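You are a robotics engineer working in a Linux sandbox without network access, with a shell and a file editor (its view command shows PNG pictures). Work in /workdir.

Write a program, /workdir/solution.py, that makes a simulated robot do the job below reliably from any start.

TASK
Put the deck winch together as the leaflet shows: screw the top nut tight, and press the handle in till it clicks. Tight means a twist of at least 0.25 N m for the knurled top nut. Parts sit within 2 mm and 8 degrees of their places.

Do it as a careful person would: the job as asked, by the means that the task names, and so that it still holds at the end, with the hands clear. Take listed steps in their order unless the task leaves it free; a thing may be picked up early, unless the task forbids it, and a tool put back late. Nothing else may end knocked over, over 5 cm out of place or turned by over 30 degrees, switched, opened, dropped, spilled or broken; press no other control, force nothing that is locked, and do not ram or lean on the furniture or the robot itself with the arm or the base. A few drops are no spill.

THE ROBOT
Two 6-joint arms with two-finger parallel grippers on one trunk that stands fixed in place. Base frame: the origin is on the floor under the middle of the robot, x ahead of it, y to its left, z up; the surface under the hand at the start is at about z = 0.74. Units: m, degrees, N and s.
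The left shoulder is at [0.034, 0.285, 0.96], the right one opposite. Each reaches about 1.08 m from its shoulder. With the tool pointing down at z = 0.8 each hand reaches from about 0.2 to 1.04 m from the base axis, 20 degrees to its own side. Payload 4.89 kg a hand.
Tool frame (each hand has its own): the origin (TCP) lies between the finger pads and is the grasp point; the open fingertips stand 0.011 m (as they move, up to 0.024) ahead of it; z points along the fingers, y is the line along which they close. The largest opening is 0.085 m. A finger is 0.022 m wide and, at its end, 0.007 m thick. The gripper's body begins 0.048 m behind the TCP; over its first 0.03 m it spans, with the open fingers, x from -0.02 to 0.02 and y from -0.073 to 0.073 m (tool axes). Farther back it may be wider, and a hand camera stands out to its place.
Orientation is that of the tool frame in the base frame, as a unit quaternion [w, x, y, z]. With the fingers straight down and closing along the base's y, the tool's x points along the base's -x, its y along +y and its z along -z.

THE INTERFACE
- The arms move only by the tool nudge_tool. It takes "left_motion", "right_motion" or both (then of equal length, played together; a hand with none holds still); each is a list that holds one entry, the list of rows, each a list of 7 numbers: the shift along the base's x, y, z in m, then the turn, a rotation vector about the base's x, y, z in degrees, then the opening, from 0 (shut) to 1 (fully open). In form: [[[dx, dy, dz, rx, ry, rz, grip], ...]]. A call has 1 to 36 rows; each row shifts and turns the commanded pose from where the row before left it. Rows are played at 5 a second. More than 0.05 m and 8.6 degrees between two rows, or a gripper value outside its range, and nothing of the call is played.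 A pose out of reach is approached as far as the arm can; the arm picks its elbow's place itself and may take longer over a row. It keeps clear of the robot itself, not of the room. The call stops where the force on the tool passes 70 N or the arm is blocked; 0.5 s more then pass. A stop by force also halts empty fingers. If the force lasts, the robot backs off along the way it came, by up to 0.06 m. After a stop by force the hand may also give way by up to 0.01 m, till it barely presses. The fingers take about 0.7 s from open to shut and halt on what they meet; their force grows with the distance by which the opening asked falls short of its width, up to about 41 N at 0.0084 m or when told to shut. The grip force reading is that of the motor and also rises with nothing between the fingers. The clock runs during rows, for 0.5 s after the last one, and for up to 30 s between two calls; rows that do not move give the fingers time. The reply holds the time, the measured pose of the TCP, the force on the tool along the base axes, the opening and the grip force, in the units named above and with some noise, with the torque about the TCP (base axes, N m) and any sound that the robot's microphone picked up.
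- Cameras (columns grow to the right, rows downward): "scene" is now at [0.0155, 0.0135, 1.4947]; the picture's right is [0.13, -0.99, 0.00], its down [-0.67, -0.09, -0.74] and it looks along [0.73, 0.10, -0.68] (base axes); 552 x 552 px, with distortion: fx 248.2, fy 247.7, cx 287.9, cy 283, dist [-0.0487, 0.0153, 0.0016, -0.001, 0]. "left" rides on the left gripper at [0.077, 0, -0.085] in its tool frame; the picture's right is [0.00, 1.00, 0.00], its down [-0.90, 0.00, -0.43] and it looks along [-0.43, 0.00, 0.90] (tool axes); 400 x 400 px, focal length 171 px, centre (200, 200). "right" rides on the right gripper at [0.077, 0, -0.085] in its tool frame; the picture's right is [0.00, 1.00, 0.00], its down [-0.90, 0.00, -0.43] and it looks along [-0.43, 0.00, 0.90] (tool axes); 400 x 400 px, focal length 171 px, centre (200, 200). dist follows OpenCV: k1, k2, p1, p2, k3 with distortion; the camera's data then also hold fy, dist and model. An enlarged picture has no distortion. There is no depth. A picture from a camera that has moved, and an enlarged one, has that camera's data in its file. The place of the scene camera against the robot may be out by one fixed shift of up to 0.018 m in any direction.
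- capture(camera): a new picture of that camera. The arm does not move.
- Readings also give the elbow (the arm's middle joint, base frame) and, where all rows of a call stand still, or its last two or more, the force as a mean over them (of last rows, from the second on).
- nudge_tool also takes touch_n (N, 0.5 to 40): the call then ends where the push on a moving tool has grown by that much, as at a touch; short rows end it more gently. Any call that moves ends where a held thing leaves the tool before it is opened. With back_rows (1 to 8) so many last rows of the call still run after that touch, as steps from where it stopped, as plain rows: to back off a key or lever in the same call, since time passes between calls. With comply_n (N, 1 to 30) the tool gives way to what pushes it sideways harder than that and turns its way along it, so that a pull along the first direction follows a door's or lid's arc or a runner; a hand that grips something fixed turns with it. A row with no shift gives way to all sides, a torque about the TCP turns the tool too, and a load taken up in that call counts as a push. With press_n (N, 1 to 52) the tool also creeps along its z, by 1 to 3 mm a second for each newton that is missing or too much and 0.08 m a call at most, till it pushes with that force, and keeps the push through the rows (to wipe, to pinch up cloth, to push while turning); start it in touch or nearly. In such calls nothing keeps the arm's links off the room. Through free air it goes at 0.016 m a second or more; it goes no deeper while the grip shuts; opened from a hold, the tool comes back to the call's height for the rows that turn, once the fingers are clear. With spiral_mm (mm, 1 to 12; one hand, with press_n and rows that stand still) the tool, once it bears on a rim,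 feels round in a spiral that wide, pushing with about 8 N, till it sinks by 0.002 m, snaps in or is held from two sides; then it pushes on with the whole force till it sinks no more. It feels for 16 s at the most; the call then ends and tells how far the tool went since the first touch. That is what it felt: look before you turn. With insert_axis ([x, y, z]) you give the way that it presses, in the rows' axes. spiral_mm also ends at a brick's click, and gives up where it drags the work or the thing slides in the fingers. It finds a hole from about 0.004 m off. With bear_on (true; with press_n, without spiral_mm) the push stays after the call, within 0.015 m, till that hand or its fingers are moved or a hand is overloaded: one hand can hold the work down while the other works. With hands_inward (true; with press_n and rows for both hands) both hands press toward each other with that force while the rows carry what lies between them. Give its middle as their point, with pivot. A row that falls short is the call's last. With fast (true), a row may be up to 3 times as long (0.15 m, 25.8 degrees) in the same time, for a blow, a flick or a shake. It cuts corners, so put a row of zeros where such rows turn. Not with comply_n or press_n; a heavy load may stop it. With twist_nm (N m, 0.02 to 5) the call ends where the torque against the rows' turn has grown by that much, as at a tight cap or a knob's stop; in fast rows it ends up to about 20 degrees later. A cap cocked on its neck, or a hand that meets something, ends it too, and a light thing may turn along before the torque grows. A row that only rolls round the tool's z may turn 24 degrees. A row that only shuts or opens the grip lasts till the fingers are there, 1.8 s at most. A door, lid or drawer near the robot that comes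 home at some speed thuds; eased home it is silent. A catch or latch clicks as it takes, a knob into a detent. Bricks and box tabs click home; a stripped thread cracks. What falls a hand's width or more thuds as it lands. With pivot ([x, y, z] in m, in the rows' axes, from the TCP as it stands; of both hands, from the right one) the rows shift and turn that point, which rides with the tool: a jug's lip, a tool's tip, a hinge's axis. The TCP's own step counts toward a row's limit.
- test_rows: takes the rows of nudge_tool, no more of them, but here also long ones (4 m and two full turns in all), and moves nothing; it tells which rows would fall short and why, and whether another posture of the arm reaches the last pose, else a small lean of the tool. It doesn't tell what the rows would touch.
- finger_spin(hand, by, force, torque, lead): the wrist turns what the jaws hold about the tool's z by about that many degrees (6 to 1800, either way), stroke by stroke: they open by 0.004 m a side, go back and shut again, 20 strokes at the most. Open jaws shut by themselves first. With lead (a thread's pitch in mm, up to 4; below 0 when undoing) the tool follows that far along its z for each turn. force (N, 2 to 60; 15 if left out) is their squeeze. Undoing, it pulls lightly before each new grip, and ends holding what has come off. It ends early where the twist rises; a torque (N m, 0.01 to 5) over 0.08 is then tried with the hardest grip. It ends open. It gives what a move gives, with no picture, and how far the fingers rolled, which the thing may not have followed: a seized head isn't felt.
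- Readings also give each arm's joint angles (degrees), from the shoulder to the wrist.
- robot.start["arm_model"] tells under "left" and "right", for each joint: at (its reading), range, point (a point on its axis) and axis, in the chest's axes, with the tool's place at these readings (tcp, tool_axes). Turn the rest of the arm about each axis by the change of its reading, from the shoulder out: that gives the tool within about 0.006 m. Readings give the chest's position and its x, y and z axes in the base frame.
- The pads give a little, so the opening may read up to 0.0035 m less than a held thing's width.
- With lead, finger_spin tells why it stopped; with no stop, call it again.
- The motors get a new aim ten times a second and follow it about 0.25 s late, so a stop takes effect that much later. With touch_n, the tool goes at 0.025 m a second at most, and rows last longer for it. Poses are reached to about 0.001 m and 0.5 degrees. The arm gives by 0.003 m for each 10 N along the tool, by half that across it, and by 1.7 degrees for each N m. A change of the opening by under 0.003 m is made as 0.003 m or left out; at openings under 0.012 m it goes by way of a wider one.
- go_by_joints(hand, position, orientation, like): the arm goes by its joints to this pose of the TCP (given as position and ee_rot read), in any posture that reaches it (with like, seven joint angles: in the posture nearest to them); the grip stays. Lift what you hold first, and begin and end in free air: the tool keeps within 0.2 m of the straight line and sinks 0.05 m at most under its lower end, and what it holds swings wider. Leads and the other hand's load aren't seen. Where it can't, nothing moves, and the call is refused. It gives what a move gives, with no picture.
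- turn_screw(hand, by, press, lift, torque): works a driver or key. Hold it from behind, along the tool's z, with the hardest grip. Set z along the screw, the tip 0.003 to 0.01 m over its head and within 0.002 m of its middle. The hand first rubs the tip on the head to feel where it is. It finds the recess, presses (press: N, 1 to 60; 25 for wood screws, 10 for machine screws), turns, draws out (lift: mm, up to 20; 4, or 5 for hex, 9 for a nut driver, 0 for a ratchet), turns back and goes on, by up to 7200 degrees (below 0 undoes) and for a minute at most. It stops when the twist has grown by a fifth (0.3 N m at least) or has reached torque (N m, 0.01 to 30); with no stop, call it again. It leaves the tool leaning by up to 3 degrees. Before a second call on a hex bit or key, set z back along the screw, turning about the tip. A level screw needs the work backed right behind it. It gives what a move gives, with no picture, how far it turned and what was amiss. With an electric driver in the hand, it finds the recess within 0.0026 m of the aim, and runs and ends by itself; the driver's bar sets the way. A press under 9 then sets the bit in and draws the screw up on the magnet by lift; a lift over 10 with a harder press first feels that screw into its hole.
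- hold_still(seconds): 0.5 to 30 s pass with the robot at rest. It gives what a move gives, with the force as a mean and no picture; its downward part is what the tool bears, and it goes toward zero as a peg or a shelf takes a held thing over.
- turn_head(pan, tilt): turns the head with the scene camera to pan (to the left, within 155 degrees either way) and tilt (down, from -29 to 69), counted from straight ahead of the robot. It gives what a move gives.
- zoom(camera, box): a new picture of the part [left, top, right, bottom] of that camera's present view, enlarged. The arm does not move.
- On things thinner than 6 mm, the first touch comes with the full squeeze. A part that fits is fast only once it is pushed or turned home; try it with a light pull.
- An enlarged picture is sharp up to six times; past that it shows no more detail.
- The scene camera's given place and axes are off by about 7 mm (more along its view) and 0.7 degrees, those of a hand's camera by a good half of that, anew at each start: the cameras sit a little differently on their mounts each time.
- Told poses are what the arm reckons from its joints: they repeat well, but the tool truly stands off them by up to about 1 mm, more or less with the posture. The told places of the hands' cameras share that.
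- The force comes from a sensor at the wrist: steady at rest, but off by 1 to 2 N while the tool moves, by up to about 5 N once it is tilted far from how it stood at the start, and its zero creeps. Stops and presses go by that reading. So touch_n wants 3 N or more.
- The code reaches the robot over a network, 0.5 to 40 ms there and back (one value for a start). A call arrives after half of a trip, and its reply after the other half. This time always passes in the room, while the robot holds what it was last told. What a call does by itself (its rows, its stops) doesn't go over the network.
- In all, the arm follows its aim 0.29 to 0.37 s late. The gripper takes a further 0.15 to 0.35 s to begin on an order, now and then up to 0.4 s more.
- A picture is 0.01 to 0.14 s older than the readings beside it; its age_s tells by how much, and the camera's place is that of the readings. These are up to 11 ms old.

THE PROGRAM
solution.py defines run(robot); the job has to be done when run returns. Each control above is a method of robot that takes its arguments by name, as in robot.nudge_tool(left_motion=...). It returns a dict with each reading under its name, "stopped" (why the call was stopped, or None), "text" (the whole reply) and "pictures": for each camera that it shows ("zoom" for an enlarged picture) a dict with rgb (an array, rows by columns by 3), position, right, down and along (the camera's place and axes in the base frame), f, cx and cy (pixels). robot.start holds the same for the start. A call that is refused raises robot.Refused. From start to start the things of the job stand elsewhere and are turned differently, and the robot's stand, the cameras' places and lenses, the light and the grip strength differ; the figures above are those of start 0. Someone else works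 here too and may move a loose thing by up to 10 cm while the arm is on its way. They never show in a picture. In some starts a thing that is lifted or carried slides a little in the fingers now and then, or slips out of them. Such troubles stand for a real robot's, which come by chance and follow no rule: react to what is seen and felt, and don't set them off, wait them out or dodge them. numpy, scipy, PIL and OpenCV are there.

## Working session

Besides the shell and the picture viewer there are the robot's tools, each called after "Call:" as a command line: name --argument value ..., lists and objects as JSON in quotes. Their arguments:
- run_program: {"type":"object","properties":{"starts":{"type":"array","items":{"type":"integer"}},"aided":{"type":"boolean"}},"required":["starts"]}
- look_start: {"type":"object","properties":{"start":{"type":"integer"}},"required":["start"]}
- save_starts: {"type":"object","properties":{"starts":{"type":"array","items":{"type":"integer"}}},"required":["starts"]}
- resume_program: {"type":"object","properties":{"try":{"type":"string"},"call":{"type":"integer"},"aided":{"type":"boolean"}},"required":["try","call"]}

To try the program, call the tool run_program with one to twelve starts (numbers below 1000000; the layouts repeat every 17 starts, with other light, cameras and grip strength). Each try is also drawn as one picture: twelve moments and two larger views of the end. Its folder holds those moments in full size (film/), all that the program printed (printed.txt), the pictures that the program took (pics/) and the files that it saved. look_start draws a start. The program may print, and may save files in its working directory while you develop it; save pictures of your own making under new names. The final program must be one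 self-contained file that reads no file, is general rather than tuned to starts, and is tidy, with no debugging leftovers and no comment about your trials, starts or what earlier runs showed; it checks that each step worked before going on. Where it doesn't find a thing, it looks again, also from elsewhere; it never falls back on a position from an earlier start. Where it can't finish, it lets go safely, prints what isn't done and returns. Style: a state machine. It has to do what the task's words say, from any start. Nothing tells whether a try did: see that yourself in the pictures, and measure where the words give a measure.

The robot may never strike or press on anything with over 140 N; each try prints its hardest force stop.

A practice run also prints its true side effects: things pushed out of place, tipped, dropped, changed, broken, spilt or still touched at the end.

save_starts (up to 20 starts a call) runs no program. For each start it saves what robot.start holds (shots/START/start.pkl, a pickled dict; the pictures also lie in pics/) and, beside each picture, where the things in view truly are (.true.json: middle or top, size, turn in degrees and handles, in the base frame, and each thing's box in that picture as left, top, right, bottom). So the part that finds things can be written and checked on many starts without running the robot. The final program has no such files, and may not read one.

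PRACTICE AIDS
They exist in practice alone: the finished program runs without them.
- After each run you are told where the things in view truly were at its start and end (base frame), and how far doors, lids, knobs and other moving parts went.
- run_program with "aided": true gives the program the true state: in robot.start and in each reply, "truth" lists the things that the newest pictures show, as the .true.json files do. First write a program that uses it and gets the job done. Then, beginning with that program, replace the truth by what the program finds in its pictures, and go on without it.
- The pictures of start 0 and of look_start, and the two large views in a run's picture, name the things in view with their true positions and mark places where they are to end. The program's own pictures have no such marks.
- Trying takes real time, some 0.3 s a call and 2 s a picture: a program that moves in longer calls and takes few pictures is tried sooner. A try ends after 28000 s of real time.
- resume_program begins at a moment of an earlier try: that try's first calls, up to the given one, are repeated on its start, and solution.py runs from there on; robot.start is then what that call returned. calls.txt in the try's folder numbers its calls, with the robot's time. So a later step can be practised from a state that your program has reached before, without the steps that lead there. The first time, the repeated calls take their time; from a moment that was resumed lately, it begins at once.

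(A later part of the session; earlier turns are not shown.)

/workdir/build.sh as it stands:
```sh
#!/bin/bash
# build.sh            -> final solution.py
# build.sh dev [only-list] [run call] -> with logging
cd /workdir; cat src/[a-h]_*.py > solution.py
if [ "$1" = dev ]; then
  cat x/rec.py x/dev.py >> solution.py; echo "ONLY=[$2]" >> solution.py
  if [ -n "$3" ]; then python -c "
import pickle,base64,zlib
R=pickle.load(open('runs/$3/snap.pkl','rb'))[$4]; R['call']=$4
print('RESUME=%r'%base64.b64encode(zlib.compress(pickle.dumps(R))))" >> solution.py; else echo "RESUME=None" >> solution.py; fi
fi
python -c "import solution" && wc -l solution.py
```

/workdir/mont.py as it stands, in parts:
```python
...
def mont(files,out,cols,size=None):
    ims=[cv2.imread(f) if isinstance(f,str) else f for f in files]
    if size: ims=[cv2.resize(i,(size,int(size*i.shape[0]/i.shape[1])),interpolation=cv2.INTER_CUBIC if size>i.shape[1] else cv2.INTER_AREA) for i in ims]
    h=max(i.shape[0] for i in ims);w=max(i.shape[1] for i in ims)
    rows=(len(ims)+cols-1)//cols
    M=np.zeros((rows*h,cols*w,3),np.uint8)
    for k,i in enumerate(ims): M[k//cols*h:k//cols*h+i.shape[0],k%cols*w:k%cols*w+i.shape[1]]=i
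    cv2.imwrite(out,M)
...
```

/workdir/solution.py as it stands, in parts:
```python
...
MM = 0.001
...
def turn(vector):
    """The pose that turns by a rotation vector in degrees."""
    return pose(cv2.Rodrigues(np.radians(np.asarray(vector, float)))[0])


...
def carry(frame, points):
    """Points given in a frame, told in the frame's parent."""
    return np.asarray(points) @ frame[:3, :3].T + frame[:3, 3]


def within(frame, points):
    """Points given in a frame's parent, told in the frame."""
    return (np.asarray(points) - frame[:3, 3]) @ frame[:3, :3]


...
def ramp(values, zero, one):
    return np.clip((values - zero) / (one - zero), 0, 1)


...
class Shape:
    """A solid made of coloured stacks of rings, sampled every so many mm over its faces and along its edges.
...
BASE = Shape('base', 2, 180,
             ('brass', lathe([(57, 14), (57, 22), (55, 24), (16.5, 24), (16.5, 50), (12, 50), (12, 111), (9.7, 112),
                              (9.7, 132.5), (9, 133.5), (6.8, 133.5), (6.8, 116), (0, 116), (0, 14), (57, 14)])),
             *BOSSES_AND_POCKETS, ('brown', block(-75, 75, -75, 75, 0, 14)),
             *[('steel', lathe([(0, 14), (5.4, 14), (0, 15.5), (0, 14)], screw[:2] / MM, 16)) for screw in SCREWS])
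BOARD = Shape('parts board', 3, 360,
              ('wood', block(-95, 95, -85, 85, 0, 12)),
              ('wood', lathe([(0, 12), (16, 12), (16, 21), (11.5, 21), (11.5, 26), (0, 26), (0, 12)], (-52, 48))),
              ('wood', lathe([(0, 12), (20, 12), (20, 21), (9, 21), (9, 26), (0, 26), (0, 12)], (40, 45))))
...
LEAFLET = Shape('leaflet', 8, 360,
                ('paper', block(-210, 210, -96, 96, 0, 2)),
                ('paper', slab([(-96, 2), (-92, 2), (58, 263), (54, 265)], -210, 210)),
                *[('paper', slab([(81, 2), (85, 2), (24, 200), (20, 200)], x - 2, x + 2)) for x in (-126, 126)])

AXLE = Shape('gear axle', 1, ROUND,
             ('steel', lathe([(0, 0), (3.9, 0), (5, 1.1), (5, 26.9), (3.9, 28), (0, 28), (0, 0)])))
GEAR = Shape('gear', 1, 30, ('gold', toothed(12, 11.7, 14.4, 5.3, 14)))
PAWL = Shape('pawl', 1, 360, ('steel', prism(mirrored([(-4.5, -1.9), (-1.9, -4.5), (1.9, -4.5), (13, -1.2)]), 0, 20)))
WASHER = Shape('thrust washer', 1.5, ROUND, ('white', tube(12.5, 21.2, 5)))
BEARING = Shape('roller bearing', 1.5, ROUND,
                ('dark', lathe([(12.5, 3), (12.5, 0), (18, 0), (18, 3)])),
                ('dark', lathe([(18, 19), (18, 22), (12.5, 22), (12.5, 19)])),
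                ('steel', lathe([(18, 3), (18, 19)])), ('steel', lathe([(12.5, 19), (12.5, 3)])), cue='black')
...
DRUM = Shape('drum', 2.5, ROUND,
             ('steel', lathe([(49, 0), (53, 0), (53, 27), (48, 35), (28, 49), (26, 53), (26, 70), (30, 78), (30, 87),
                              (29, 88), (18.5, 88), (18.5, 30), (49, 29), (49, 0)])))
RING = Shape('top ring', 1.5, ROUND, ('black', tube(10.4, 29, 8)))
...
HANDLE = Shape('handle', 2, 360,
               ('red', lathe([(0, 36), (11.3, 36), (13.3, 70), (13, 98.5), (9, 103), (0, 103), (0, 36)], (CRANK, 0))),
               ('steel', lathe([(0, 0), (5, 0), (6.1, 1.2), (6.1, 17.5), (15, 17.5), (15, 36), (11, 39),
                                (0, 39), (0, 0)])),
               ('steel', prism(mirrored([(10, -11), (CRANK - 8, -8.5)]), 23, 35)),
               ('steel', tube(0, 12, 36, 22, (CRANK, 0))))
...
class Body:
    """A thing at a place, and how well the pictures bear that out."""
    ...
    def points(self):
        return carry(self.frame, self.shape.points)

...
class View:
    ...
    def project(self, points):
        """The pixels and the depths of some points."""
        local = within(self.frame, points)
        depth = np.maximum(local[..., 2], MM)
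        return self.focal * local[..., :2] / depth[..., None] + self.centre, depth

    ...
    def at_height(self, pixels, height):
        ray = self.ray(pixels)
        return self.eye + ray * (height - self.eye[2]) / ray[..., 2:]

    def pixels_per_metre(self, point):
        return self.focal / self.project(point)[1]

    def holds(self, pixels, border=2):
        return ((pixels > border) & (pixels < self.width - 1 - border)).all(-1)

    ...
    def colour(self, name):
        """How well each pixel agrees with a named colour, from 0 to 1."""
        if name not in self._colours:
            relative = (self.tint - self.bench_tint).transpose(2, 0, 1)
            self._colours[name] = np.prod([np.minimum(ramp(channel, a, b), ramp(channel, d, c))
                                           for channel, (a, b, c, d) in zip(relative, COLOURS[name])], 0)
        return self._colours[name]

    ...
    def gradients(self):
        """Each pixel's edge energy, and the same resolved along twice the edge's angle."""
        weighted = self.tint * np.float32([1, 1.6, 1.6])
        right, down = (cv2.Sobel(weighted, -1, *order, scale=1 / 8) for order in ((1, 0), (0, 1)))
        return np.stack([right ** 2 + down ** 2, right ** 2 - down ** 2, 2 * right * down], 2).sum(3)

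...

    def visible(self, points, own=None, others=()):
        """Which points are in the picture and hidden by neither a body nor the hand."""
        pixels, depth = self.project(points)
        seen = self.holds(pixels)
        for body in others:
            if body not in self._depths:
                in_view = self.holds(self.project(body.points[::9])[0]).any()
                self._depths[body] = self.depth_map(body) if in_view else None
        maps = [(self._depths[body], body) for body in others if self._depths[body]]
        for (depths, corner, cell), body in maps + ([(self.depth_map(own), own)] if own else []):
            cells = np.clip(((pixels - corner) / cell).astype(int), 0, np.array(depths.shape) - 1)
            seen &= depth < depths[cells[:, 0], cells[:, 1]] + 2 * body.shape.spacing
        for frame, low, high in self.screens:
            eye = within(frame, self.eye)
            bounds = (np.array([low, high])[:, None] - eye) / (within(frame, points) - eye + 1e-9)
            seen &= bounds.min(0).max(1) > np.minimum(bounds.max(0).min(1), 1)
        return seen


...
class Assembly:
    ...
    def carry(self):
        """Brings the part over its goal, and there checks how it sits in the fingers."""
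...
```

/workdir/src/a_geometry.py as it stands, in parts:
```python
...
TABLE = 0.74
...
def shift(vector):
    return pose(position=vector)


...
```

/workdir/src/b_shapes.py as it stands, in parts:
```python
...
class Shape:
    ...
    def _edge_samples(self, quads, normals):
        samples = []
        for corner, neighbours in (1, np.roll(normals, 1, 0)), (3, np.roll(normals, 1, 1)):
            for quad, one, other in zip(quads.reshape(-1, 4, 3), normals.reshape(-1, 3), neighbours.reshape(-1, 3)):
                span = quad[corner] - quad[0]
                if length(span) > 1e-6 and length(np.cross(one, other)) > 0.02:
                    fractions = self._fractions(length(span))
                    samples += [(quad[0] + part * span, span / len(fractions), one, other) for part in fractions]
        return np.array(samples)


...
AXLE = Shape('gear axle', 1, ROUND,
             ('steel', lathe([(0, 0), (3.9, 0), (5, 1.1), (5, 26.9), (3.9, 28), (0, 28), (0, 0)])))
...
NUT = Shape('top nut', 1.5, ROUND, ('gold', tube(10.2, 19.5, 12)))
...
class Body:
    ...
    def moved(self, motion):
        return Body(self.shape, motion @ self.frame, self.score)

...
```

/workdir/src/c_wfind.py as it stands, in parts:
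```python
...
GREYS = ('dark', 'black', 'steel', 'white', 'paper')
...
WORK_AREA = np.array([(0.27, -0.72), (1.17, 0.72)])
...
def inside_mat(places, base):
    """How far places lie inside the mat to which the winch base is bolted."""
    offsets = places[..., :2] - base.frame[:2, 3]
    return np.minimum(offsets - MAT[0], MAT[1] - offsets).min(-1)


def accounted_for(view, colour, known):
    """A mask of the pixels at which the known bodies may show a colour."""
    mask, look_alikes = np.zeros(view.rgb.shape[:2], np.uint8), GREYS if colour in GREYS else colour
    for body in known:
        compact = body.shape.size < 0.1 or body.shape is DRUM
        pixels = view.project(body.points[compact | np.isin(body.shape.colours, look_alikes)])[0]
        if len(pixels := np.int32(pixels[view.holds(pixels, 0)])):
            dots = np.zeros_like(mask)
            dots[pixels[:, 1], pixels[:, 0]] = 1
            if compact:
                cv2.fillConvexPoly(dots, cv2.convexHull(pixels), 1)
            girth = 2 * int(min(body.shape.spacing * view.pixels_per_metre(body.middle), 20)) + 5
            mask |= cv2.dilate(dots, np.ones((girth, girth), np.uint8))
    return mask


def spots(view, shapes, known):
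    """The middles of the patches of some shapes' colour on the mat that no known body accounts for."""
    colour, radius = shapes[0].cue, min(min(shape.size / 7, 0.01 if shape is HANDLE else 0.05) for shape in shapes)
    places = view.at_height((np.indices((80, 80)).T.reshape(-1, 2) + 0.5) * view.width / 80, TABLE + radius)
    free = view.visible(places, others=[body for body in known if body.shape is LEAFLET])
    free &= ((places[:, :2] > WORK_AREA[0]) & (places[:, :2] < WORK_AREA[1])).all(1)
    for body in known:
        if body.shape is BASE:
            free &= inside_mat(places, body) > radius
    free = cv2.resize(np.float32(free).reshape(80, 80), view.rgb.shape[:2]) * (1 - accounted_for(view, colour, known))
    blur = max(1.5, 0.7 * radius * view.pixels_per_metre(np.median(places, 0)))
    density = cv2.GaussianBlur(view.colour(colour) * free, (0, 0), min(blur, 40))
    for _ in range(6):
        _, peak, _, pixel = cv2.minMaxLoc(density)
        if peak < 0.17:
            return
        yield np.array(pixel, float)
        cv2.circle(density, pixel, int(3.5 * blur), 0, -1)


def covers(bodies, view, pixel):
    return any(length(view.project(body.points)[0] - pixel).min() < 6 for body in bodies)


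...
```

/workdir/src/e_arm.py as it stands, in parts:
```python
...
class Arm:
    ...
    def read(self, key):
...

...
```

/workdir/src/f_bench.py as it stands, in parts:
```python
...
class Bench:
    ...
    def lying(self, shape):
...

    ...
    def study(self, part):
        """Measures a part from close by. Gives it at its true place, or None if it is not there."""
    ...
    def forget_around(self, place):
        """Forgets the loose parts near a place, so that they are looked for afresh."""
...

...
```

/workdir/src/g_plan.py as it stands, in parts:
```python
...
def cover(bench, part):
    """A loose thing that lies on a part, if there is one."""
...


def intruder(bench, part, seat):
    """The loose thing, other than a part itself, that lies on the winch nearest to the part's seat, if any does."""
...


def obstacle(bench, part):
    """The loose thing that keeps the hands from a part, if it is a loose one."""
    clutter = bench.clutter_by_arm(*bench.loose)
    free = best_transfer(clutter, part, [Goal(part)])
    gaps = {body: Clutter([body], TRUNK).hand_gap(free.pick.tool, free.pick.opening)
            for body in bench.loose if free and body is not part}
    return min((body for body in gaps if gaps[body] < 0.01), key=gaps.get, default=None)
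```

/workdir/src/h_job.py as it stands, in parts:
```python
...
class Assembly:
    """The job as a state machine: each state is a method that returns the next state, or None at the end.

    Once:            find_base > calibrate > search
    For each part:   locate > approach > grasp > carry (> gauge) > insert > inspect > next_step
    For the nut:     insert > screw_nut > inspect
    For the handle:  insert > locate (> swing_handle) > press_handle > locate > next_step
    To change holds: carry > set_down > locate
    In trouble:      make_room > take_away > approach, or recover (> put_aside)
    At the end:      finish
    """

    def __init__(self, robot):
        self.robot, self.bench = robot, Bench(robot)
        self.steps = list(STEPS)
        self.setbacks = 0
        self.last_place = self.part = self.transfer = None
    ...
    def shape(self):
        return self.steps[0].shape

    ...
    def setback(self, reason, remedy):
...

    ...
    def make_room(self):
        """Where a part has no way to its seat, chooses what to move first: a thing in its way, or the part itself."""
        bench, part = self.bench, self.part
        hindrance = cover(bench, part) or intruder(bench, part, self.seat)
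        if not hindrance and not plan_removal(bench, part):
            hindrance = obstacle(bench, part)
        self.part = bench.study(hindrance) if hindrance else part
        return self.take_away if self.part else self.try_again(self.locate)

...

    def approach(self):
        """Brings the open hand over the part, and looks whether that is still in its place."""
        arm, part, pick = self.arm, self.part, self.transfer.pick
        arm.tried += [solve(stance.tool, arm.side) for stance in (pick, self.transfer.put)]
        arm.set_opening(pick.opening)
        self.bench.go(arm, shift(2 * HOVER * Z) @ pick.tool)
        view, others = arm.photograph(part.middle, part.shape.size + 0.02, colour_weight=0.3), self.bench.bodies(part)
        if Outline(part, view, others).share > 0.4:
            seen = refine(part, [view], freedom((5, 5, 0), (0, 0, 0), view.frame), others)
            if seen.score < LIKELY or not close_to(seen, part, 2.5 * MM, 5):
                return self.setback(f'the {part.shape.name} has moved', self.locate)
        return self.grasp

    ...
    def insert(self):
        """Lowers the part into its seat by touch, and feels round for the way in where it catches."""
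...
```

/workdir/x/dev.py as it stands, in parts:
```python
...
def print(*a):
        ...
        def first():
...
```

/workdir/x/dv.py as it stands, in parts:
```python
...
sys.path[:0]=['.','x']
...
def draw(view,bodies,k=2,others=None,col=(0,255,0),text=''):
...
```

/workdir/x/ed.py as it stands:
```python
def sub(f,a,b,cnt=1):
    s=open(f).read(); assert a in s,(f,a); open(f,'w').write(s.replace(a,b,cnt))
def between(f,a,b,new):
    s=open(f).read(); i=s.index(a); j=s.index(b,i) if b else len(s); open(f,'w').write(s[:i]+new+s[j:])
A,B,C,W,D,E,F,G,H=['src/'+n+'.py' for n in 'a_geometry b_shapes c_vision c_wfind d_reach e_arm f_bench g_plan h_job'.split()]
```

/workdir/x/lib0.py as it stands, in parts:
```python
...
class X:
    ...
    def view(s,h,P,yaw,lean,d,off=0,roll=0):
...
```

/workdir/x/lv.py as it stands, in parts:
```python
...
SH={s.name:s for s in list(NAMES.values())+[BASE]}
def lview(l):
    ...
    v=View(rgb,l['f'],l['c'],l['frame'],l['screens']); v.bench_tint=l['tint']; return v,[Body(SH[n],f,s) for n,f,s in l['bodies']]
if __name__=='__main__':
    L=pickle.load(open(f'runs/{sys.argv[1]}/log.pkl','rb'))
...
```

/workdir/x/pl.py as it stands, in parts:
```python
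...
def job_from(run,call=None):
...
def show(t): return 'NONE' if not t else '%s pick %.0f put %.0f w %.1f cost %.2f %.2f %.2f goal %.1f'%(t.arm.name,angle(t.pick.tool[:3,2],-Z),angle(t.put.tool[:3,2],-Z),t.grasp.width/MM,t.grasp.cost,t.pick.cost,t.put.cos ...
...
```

```bash
cd /workdir && python - <<'E'
exec(open('x/ed.py').read())
between(G,"def neighbours(" if "def neighbours(" in open(G).read() else "def obstacle(bench, part):","def obstacle(bench, part):",'''def neighbours(bench, part):
    """The loose things within a hand's reach of a part, the nearest first."""
    tree = KDTree(part.points)
    gaps = {body: tree.query(body.points)[0].min() for body in bench.loose if body is not part}
    return sorted((body for body in gaps if gaps[body] < 0.05), key=gaps.get)


''')
s=open(G).read()+'''

def remedies(bench, part, seat):
    """What may be moved to clear a part's way to its seat, and by which kinds of plan, the likeliest first."""
    yield cover(bench, part) or intruder(bench, part, seat), (plan_removal, plan_rescue)
    yield part, (plan_removal,)
    yield obstacle(bench, part), (plan_removal,)
    yield part, (plan_rescue,)
    for body in neighbours(bench, part):
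        yield body, (plan_removal, plan_rescue)
'''
open(G,'w').write(s)
between(H,'''        """Where a part has no way to its seat, chooses''','''    def approach(self):''','''        """Where a part has no way to its seat, moves a thing that is in its way, or gets the part into the open."""
        bench = self.bench
        for guess, planners in remedies(bench, self.part, self.seat):
            body = guess in bench.loose and (guess if guess is self.part else bench.study(guess))
            for planner in planners:
                if transfer := body and planner(bench, body):
                    self.part, self.transfer = body, transfer
                    return self.approach
        bench.forget_around(self.part.middle)
        return self.setback(f'no hand gets at the {self.shape.name}', self.search)

''')
sub(H,"make_room > take_away > approach","make_room > approach")
E
./build.sh; python x/lint.py; cat > x/t3.py <<'E'
exec(open('/workdir/x/pl.py').read())
L=pickle.load(open('runs/028_start140/log.pkl','rb'))
S=pickle.load(open('runs/028_start140/snap.pkl','rb')); print(list(S)[:8])
job=job_from('028_start140',157); b=job.bench; part=b.lying(AXLE)[0]; print(part.middle,[(x.shape.name,x.middle,x.score) for x in neighbours(b,part)])
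for g,P in remedies(b,part,job.seat):
    for p in P:
        t0=time.time()
        if g: print(g.shape.name,p.__name__,show(p(b,g)),round(time.time()-t0))
b.loose.remove(b.lying(NUT)[0])
for p in plan_removal,plan_rescue: print('without nut',show(p(b,part)))
E
python x/t3.py
```

```text
2114 solution.py
shadows _edge_samples neighbours
blank runs 0 trailing 0
[37, 132, 144, 153, 157, 163, 167, 173]
[0.881 0.324 0.754] [('thrust washer', array([0.908, 0.267, 0.768]), 1.0709999121616356)]
gear axle plan_removal left pick 0 put 0 w 10.0 cost 0.30 0.01 0.00 goal 0.0 0
gear axle plan_rescue left pick 0 put 0 w 9.7 cost 0.22 0.25 0.03 goal 0.0 1
thrust washer plan_removal left pick 0 put 0 w 42.5 cost 0.40 0.00 0.01 goal 0.0 0
thrust washer plan_rescue left pick 0 put 0 w 42.1 cost 1.02 0.03 0.04 goal 0.0 4Traceback (most recent call last):
  File "/workdir/x/t3.py", line 9, in <module>
    b.loose.remove(b.lying(NUT)[0])
                   ~~~~~~~~~~~~^^^
IndexError: list index out of range
```

```bash
cd /workdir && sed -i "s/job_from('028_start140',157); b=job.bench; part=b.lying(AXLE)\[0\]/job_from('028_start140',163); b=job.bench; part=b.study(b.lying(AXLE)[0]) if 0 else b.lying(AXLE)[0]/" x/t3.py && python - <<'E'
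exec(open('x/ed.py').read())
sub(B,"for corner, neighbours in","for corner, adjoining in"); sub(B,"neighbours.reshape","adjoining.reshape")
s=open('x/t3.py').read().replace("print(part.middle,","b.loose.remove(part); part=part.moved(shift((TABLE-part.bottom)*Z)); b.loose.insert(0,part); nut=b.lying(NUT)[0]; b.loose.remove(nut); b.loose.append(nut.moved(shift((TABLE-nut.bottom)*Z))); print(part.middle,")
open('x/t3.py','w').write(s)
E
python x/t3.py
```

```text
[37, 132, 144, 153, 157, 163, 167, 173]
[0.828 0.101 0.745] [('top nut', array([0.809, 0.081, 0.757]), 0.7903212143622644)]
gear axle plan_removal NONE 2
gear axle plan_rescue NONE 6
top nut plan_removal left pick 40 put 0 w 39.5 cost 0.00 0.69 0.00 goal 0.0 0
top nut plan_rescue right pick 15 put 15 w 39.9 cost 0.63 0.17 0.11 goal 0.0 3
without nut NONE
without nut left pick 0 put 0 w 23.4 cost 1.25 0.15 0.00 goal 0.0
```

```bash
cd /workdir && cp src/c_wfind.py keep/c_wfind_028.txt && python - <<'E'
exec(open('x/ed.py').read())
between(C,"        for frame, low, high in self.screens:","        return seen\n",'''        for screen in self.screens:
            seen &= ~self.behind(points, *screen)
''')
sub(C,"    def visible(self, points, own=None, others=()):",'''    def behind(self, points, frame, low, high):
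        """Which points are hidden by a box, given by its low and its high corner in a frame."""
        eye = within(frame, self.eye)
        bounds = (np.array([low, high])[:, None] - eye) / (within(frame, points) - eye + 1e-9)
        return bounds.min(0).max(1) < np.minimum(bounds.max(0).min(1), 1)

    def visible(self, points, own=None, others=()):''')
sub(B,"\nAXLE = Shape(","SHEET = shift([0, -0.094, 0.002]) @ turn(-29.7 * X), (-0.213, -0.004, 0), (0.213, 0.004, 0.306)\n\nAXLE = Shape(")
between(W,"def accounted_for(view","    for _ in range(6):",'''def silhouettes(view, bodies, colours):
    """A mask of the pixels at which some bodies may show some colours."""
    mask = np.zeros(view.rgb.shape[:2], np.uint8)
    for body in bodies:
        compact, coloured = body.shape.size < 0.1 or body.shape is DRUM, np.isin(body.shape.colours, colours)
        pixels = view.project(body.points[coloured])[0]
        if len(pixels := np.int32(pixels[view.holds(pixels, 0)])):
            dots = np.zeros_like(mask)
            dots[pixels[:, 1], pixels[:, 0]] = 1
            if compact:
                cv2.fillConvexPoly(dots, cv2.convexHull(pixels), 1)
            girth = 2 * int(min(body.shape.spacing * view.pixels_per_metre(body.middle), 20)) + 5
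            mask |= cv2.dilate(dots, np.ones((girth, girth), np.uint8))
    return mask


def stray_edges(view, bodies, scale):
    """How nearly each pixel lies on an edge that none of some bodies has, at a scale in pixels per metre."""
    girth = 1 + 2 * int(scale * MM)
    edges = cv2.dilate(ramp(view.gradients[..., 0], view.faint, 3 * view.faint), np.ones((girth, girth), np.uint8))
    for body in bodies:
        ends = body.shape.edge_points[:, None] + body.shape.edge_steps[:, None] * [[-0.5], [0.5]]
        pixels = view.project(carry(body.frame, ends))[0]
        width = 4 + int(scale * (4 * MM + 0.7 * body.shape.spacing))
        cv2.polylines(edges, np.int32(pixels[view.holds(pixels, -90).all(1)]), False, 0, width)
    return edges


def unexplained(view, colour, known, scale):
    """How far each pixel shows a colour that no known body accounts for. Grey on grey tells only by its edges."""
    if colour not in GREYS:
        return view.colour(colour) * (1 - silhouettes(view, known, colour))
    plain = [body for body in known if body.shape in (LEAFLET, RING, WASHER)]
    patterned = [body for body in known if body not in plain]
    edges = stray_edges(view, plain + [body for body in known if body.shape is BOARD], scale)
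    signs = np.where(silhouettes(view, plain, GREYS), edges, 1)
    return view.colour(colour) * signs * (1 - silhouettes(view, patterned, GREYS))


def spots(view, shapes, known):
    """The middles of the patches of some shapes' colour on the mat that no known body accounts for."""
    radius = min(min(shape.size / 7, 0.01 if shape is HANDLE else 0.05) for shape in shapes)
    places = view.at_height((np.indices((80, 80)).T.reshape(-1, 2) + 0.5) * view.width / 80, TABLE + radius)
    free = view.visible(places) & ((places[:, :2] > WORK_AREA[0]) & (places[:, :2] < WORK_AREA[1])).all(1)
    for body in known:
        if body.shape is BASE:
            free &= inside_mat(places, body) > radius
        if body.shape is LEAFLET:
            free &= ~view.behind(places, body.frame @ SHEET[0], *SHEET[1:])
    scale = view.pixels_per_metre(np.median(places, 0))
    signs = unexplained(view, shapes[0].cue, known, scale)
    blur = max(1.5, 0.7 * radius * scale)
    density = cv2.GaussianBlur(signs * cv2.resize(np.float32(free).reshape(80, 80), signs.shape), (0, 0), min(blur, 40))
''')
E
./build.sh; awk 'length>120' solution.py; python x/lint.py; cat > x/sp.py <<'E'
# spots: old against new on the first sweep, all parts known
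exec(open('x/lv.py').read().split("if __name__")[0])
sys.path.insert(0,'keep'); new=spots; src=open('keep/c_wfind_028.txt').read(); exec(src[src.index('def accounted_for'):src.index('def covers')]); old=spots
ims=[];tot=np.zeros((2,3),int)
for r in sys.argv[1:]:
    L=pickle.load(open(r,'rb')); S=[l for l in L if l['tag'].startswith('search')][:12]; K=[l for l in L if l['tag'].startswith('locate')]
    if not K or 'known' not in K[0]: continue
    known=[Body(SH[n],f,s) for n,f,s in K[0]['known']]
    for l in S:
        v,_=lview(l)
        for k,sh in enumerate(([PAWL,AXLE],[RING,BEARING],[NUT,GEAR])):
            a,b=list(old(v,sh,known)),list(new(v,sh,known)); tot[:,k]+=len(a),len(b)
            if len(b)>len(a) and len(ims)<20:
                im=draw(v,[],.7,text=r[5:17]+' '+sh[0].name)
                for p in b: cv2.circle(im,tuple(np.int32(p*.7)),7,(0,0,255),1)
                for p in a: cv2.circle(im,tuple(np.int32(p*.7)),4,(0,255,0),1)
                ims.append(im)
print(tot); mont(ims,'v/a.png',5)
E
ls runs/02*/log.pkl; python x/sp.py $(ls runs/02[5-8]*/log.pkl)
```

```text
2144 solution.py
blank runs 0 trailing 0
runs/020_start27/log.pkl
runs/021_start22/log.pkl
runs/022_start20/log.pkl
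runs/023_start102/log.pkl
runs/023_start103/log.pkl
runs/023_start104/log.pkl
runs/023_start105/log.pkl
runs/023_start106/log.pkl
runs/023_start107/log.pkl
runs/024_start40/log.pkl
runs/024_start41/log.pkl
runs/024_start42/log.pkl
runs/024_start43/log.pkl
runs/024_start44/log.pkl
runs/025_start107/log.pkl
runs/025_start108/log.pkl
runs/025_start109/log.pkl
runs/025_start111/log.pkl
runs/025_start112/log.pkl
runs/025_start113/log.pkl
runs/025_start114/log.pkl
runs/025_start115/log.pkl
runs/025_start116/log.pkl
runs/025_start117/log.pkl
runs/025_start118/log.pkl
runs/026_start110/log.pkl
runs/027_start124/log.pkl
runs/027_start125/log.pkl
runs/027_start126/log.pkl
runs/028_start135/log.pkl
runs/028_start137/log.pkl
runs/028_start140/log.pkl
[[ 913  826  308]
 [1077  904  308]]
```

View /workdir/v/a.png

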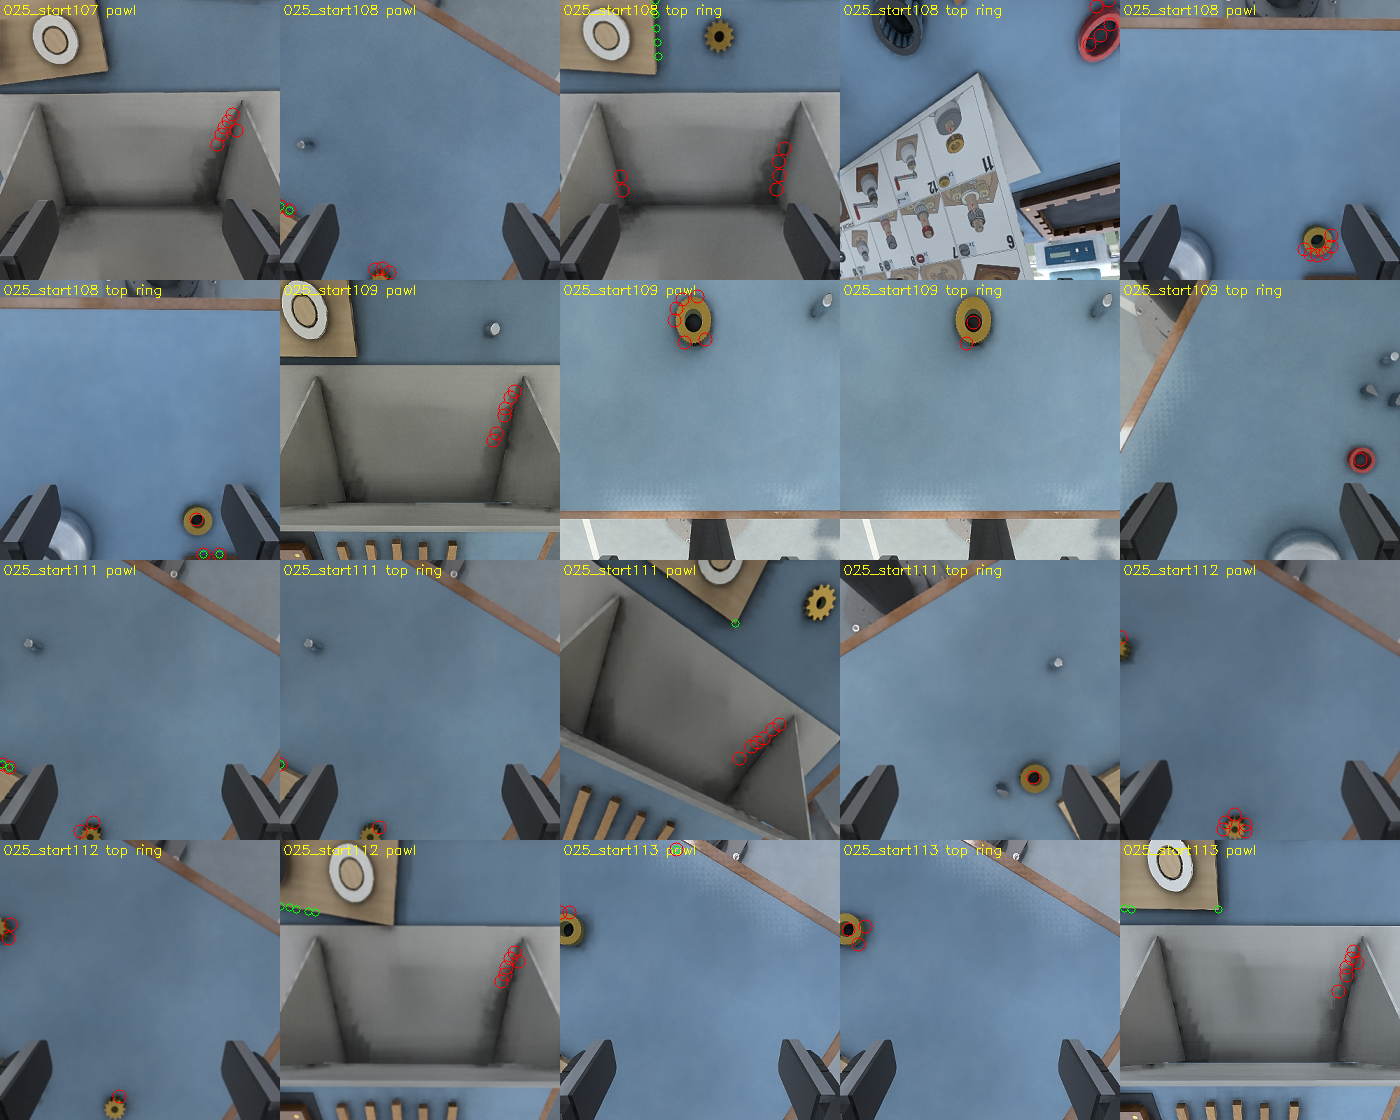

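```bash
cd /workdir && cat > x/t4.py <<'E'
exec(open('x/lv.py').read().split("if __name__")[0])
ims=[]
for r in '025_start107','025_start109','025_start113','027_start125':
    L=pickle.load(open(f'runs/{r}/log.pkl','rb')); S=[l for l in L if l['tag'].startswith('search')][:12]; K=[l for l in L if l['tag'].startswith('locate')]
    known=[Body(SH[n],f,s) for n,f,s in K[0]['known']]
    v,_=lview(S[2]); ims.append(draw(v,[b for b in known if b.shape in(LEAFLET,BOARD)],1.5,text=r))
mont(ims,'v/a.png',2)
E
python x/t4.py
```

```text
(no output)
```

View /workdir/v/a.png

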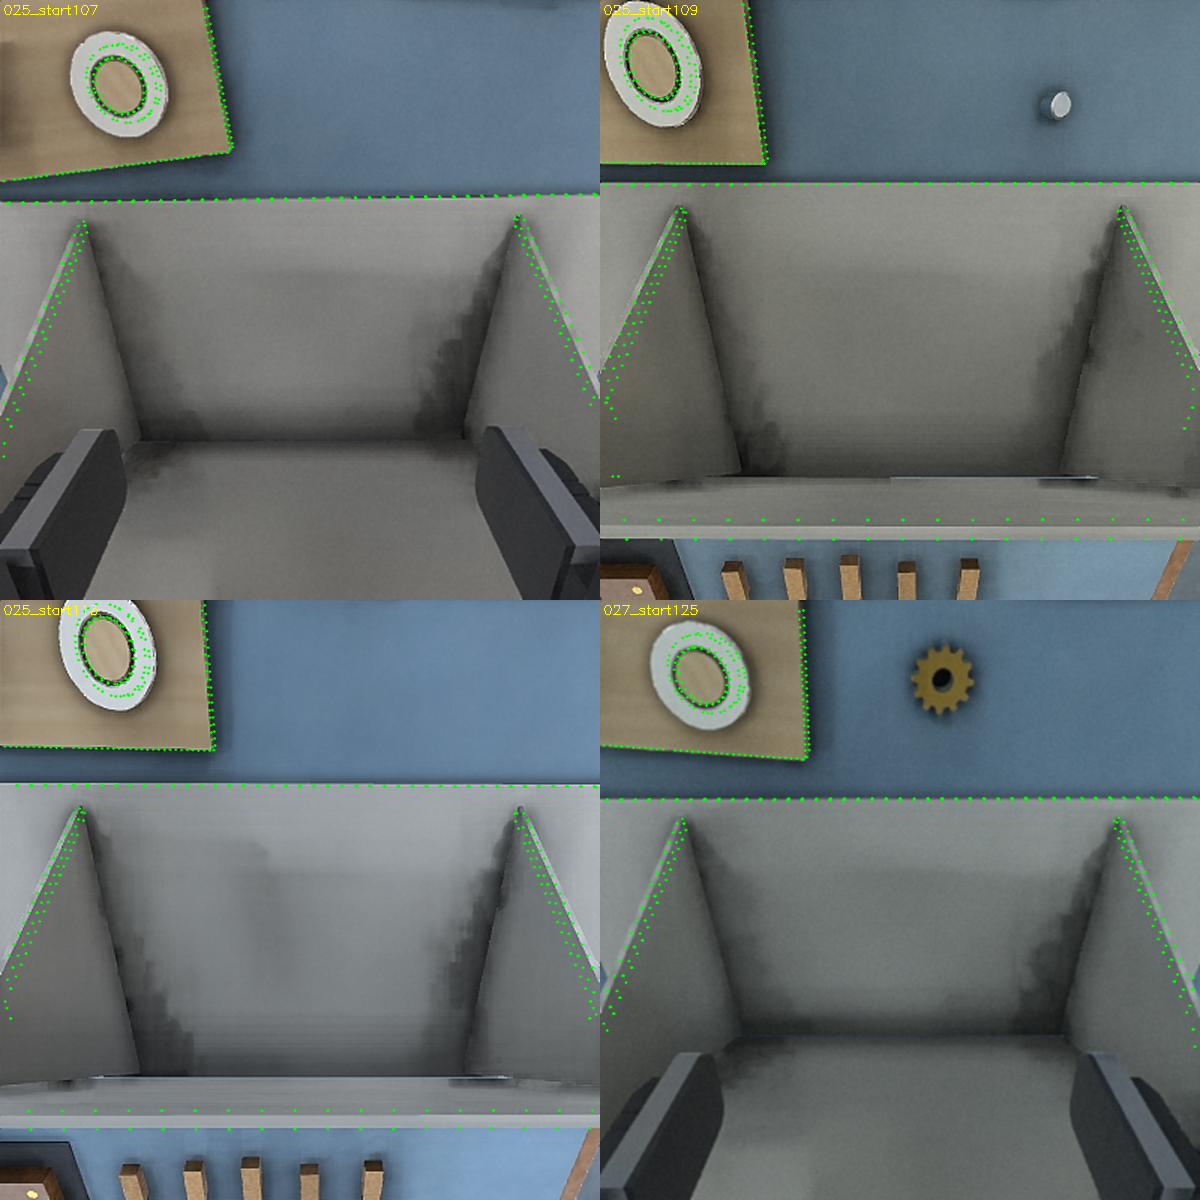

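```bash
cd /workdir && wc -l src/*.py && cat build.sh
```

```text
    91 src/a_geometry.py
   197 src/b_shapes.py
   271 src/c_vision.py
   160 src/c_wfind.py
   108 src/d_reach.py
   227 src/e_arm.py
   360 src/f_bench.py
   373 src/g_plan.py
   357 src/h_job.py
  2144 total
#!/bin/bash
# build.sh            -> final solution.py
# build.sh dev [only-list] [run call] -> with logging
cd /workdir; cat src/[a-h]_*.py > solution.py
if [ "$1" = dev ]; then
  cat x/rec.py x/dev.py >> solution.py; echo "ONLY=[$2]" >> solution.py
  if [ -n "$3" ]; then python -c "
import pickle,base64,zlib
R=pickle.load(open('runs/$3/snap.pkl','rb'))[$4]; R['call']=$4
print('RESUME=%r'%base64.b64encode(zlib.compress(pickle.dumps(R))))" >> solution.py; else echo "RESUME=None" >> solution.py; fi
fi
python -c "import solution" && wc -l solution.py
Run 020: makeshift grasp swivelled pawl to 9 mm, judged a miss, hand not opened -> pawl carried off unknowingly (fixed: open after a miss, give). Run 021: lying drum recovered
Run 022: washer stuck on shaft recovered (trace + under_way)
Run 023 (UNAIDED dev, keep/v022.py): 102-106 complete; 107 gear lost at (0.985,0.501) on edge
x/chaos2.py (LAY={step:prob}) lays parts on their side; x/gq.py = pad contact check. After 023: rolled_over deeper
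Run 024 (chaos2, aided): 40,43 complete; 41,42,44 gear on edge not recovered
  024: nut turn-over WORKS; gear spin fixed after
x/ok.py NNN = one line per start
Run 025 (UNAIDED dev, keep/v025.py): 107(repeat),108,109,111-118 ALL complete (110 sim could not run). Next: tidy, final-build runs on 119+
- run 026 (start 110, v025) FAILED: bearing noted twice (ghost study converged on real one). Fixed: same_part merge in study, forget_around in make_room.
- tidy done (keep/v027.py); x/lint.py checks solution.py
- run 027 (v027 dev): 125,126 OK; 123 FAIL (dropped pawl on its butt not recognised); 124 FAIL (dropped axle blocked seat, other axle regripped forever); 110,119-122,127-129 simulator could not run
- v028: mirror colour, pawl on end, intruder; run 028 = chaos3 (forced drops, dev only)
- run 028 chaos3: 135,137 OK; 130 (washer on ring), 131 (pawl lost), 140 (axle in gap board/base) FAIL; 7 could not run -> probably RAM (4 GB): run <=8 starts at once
```

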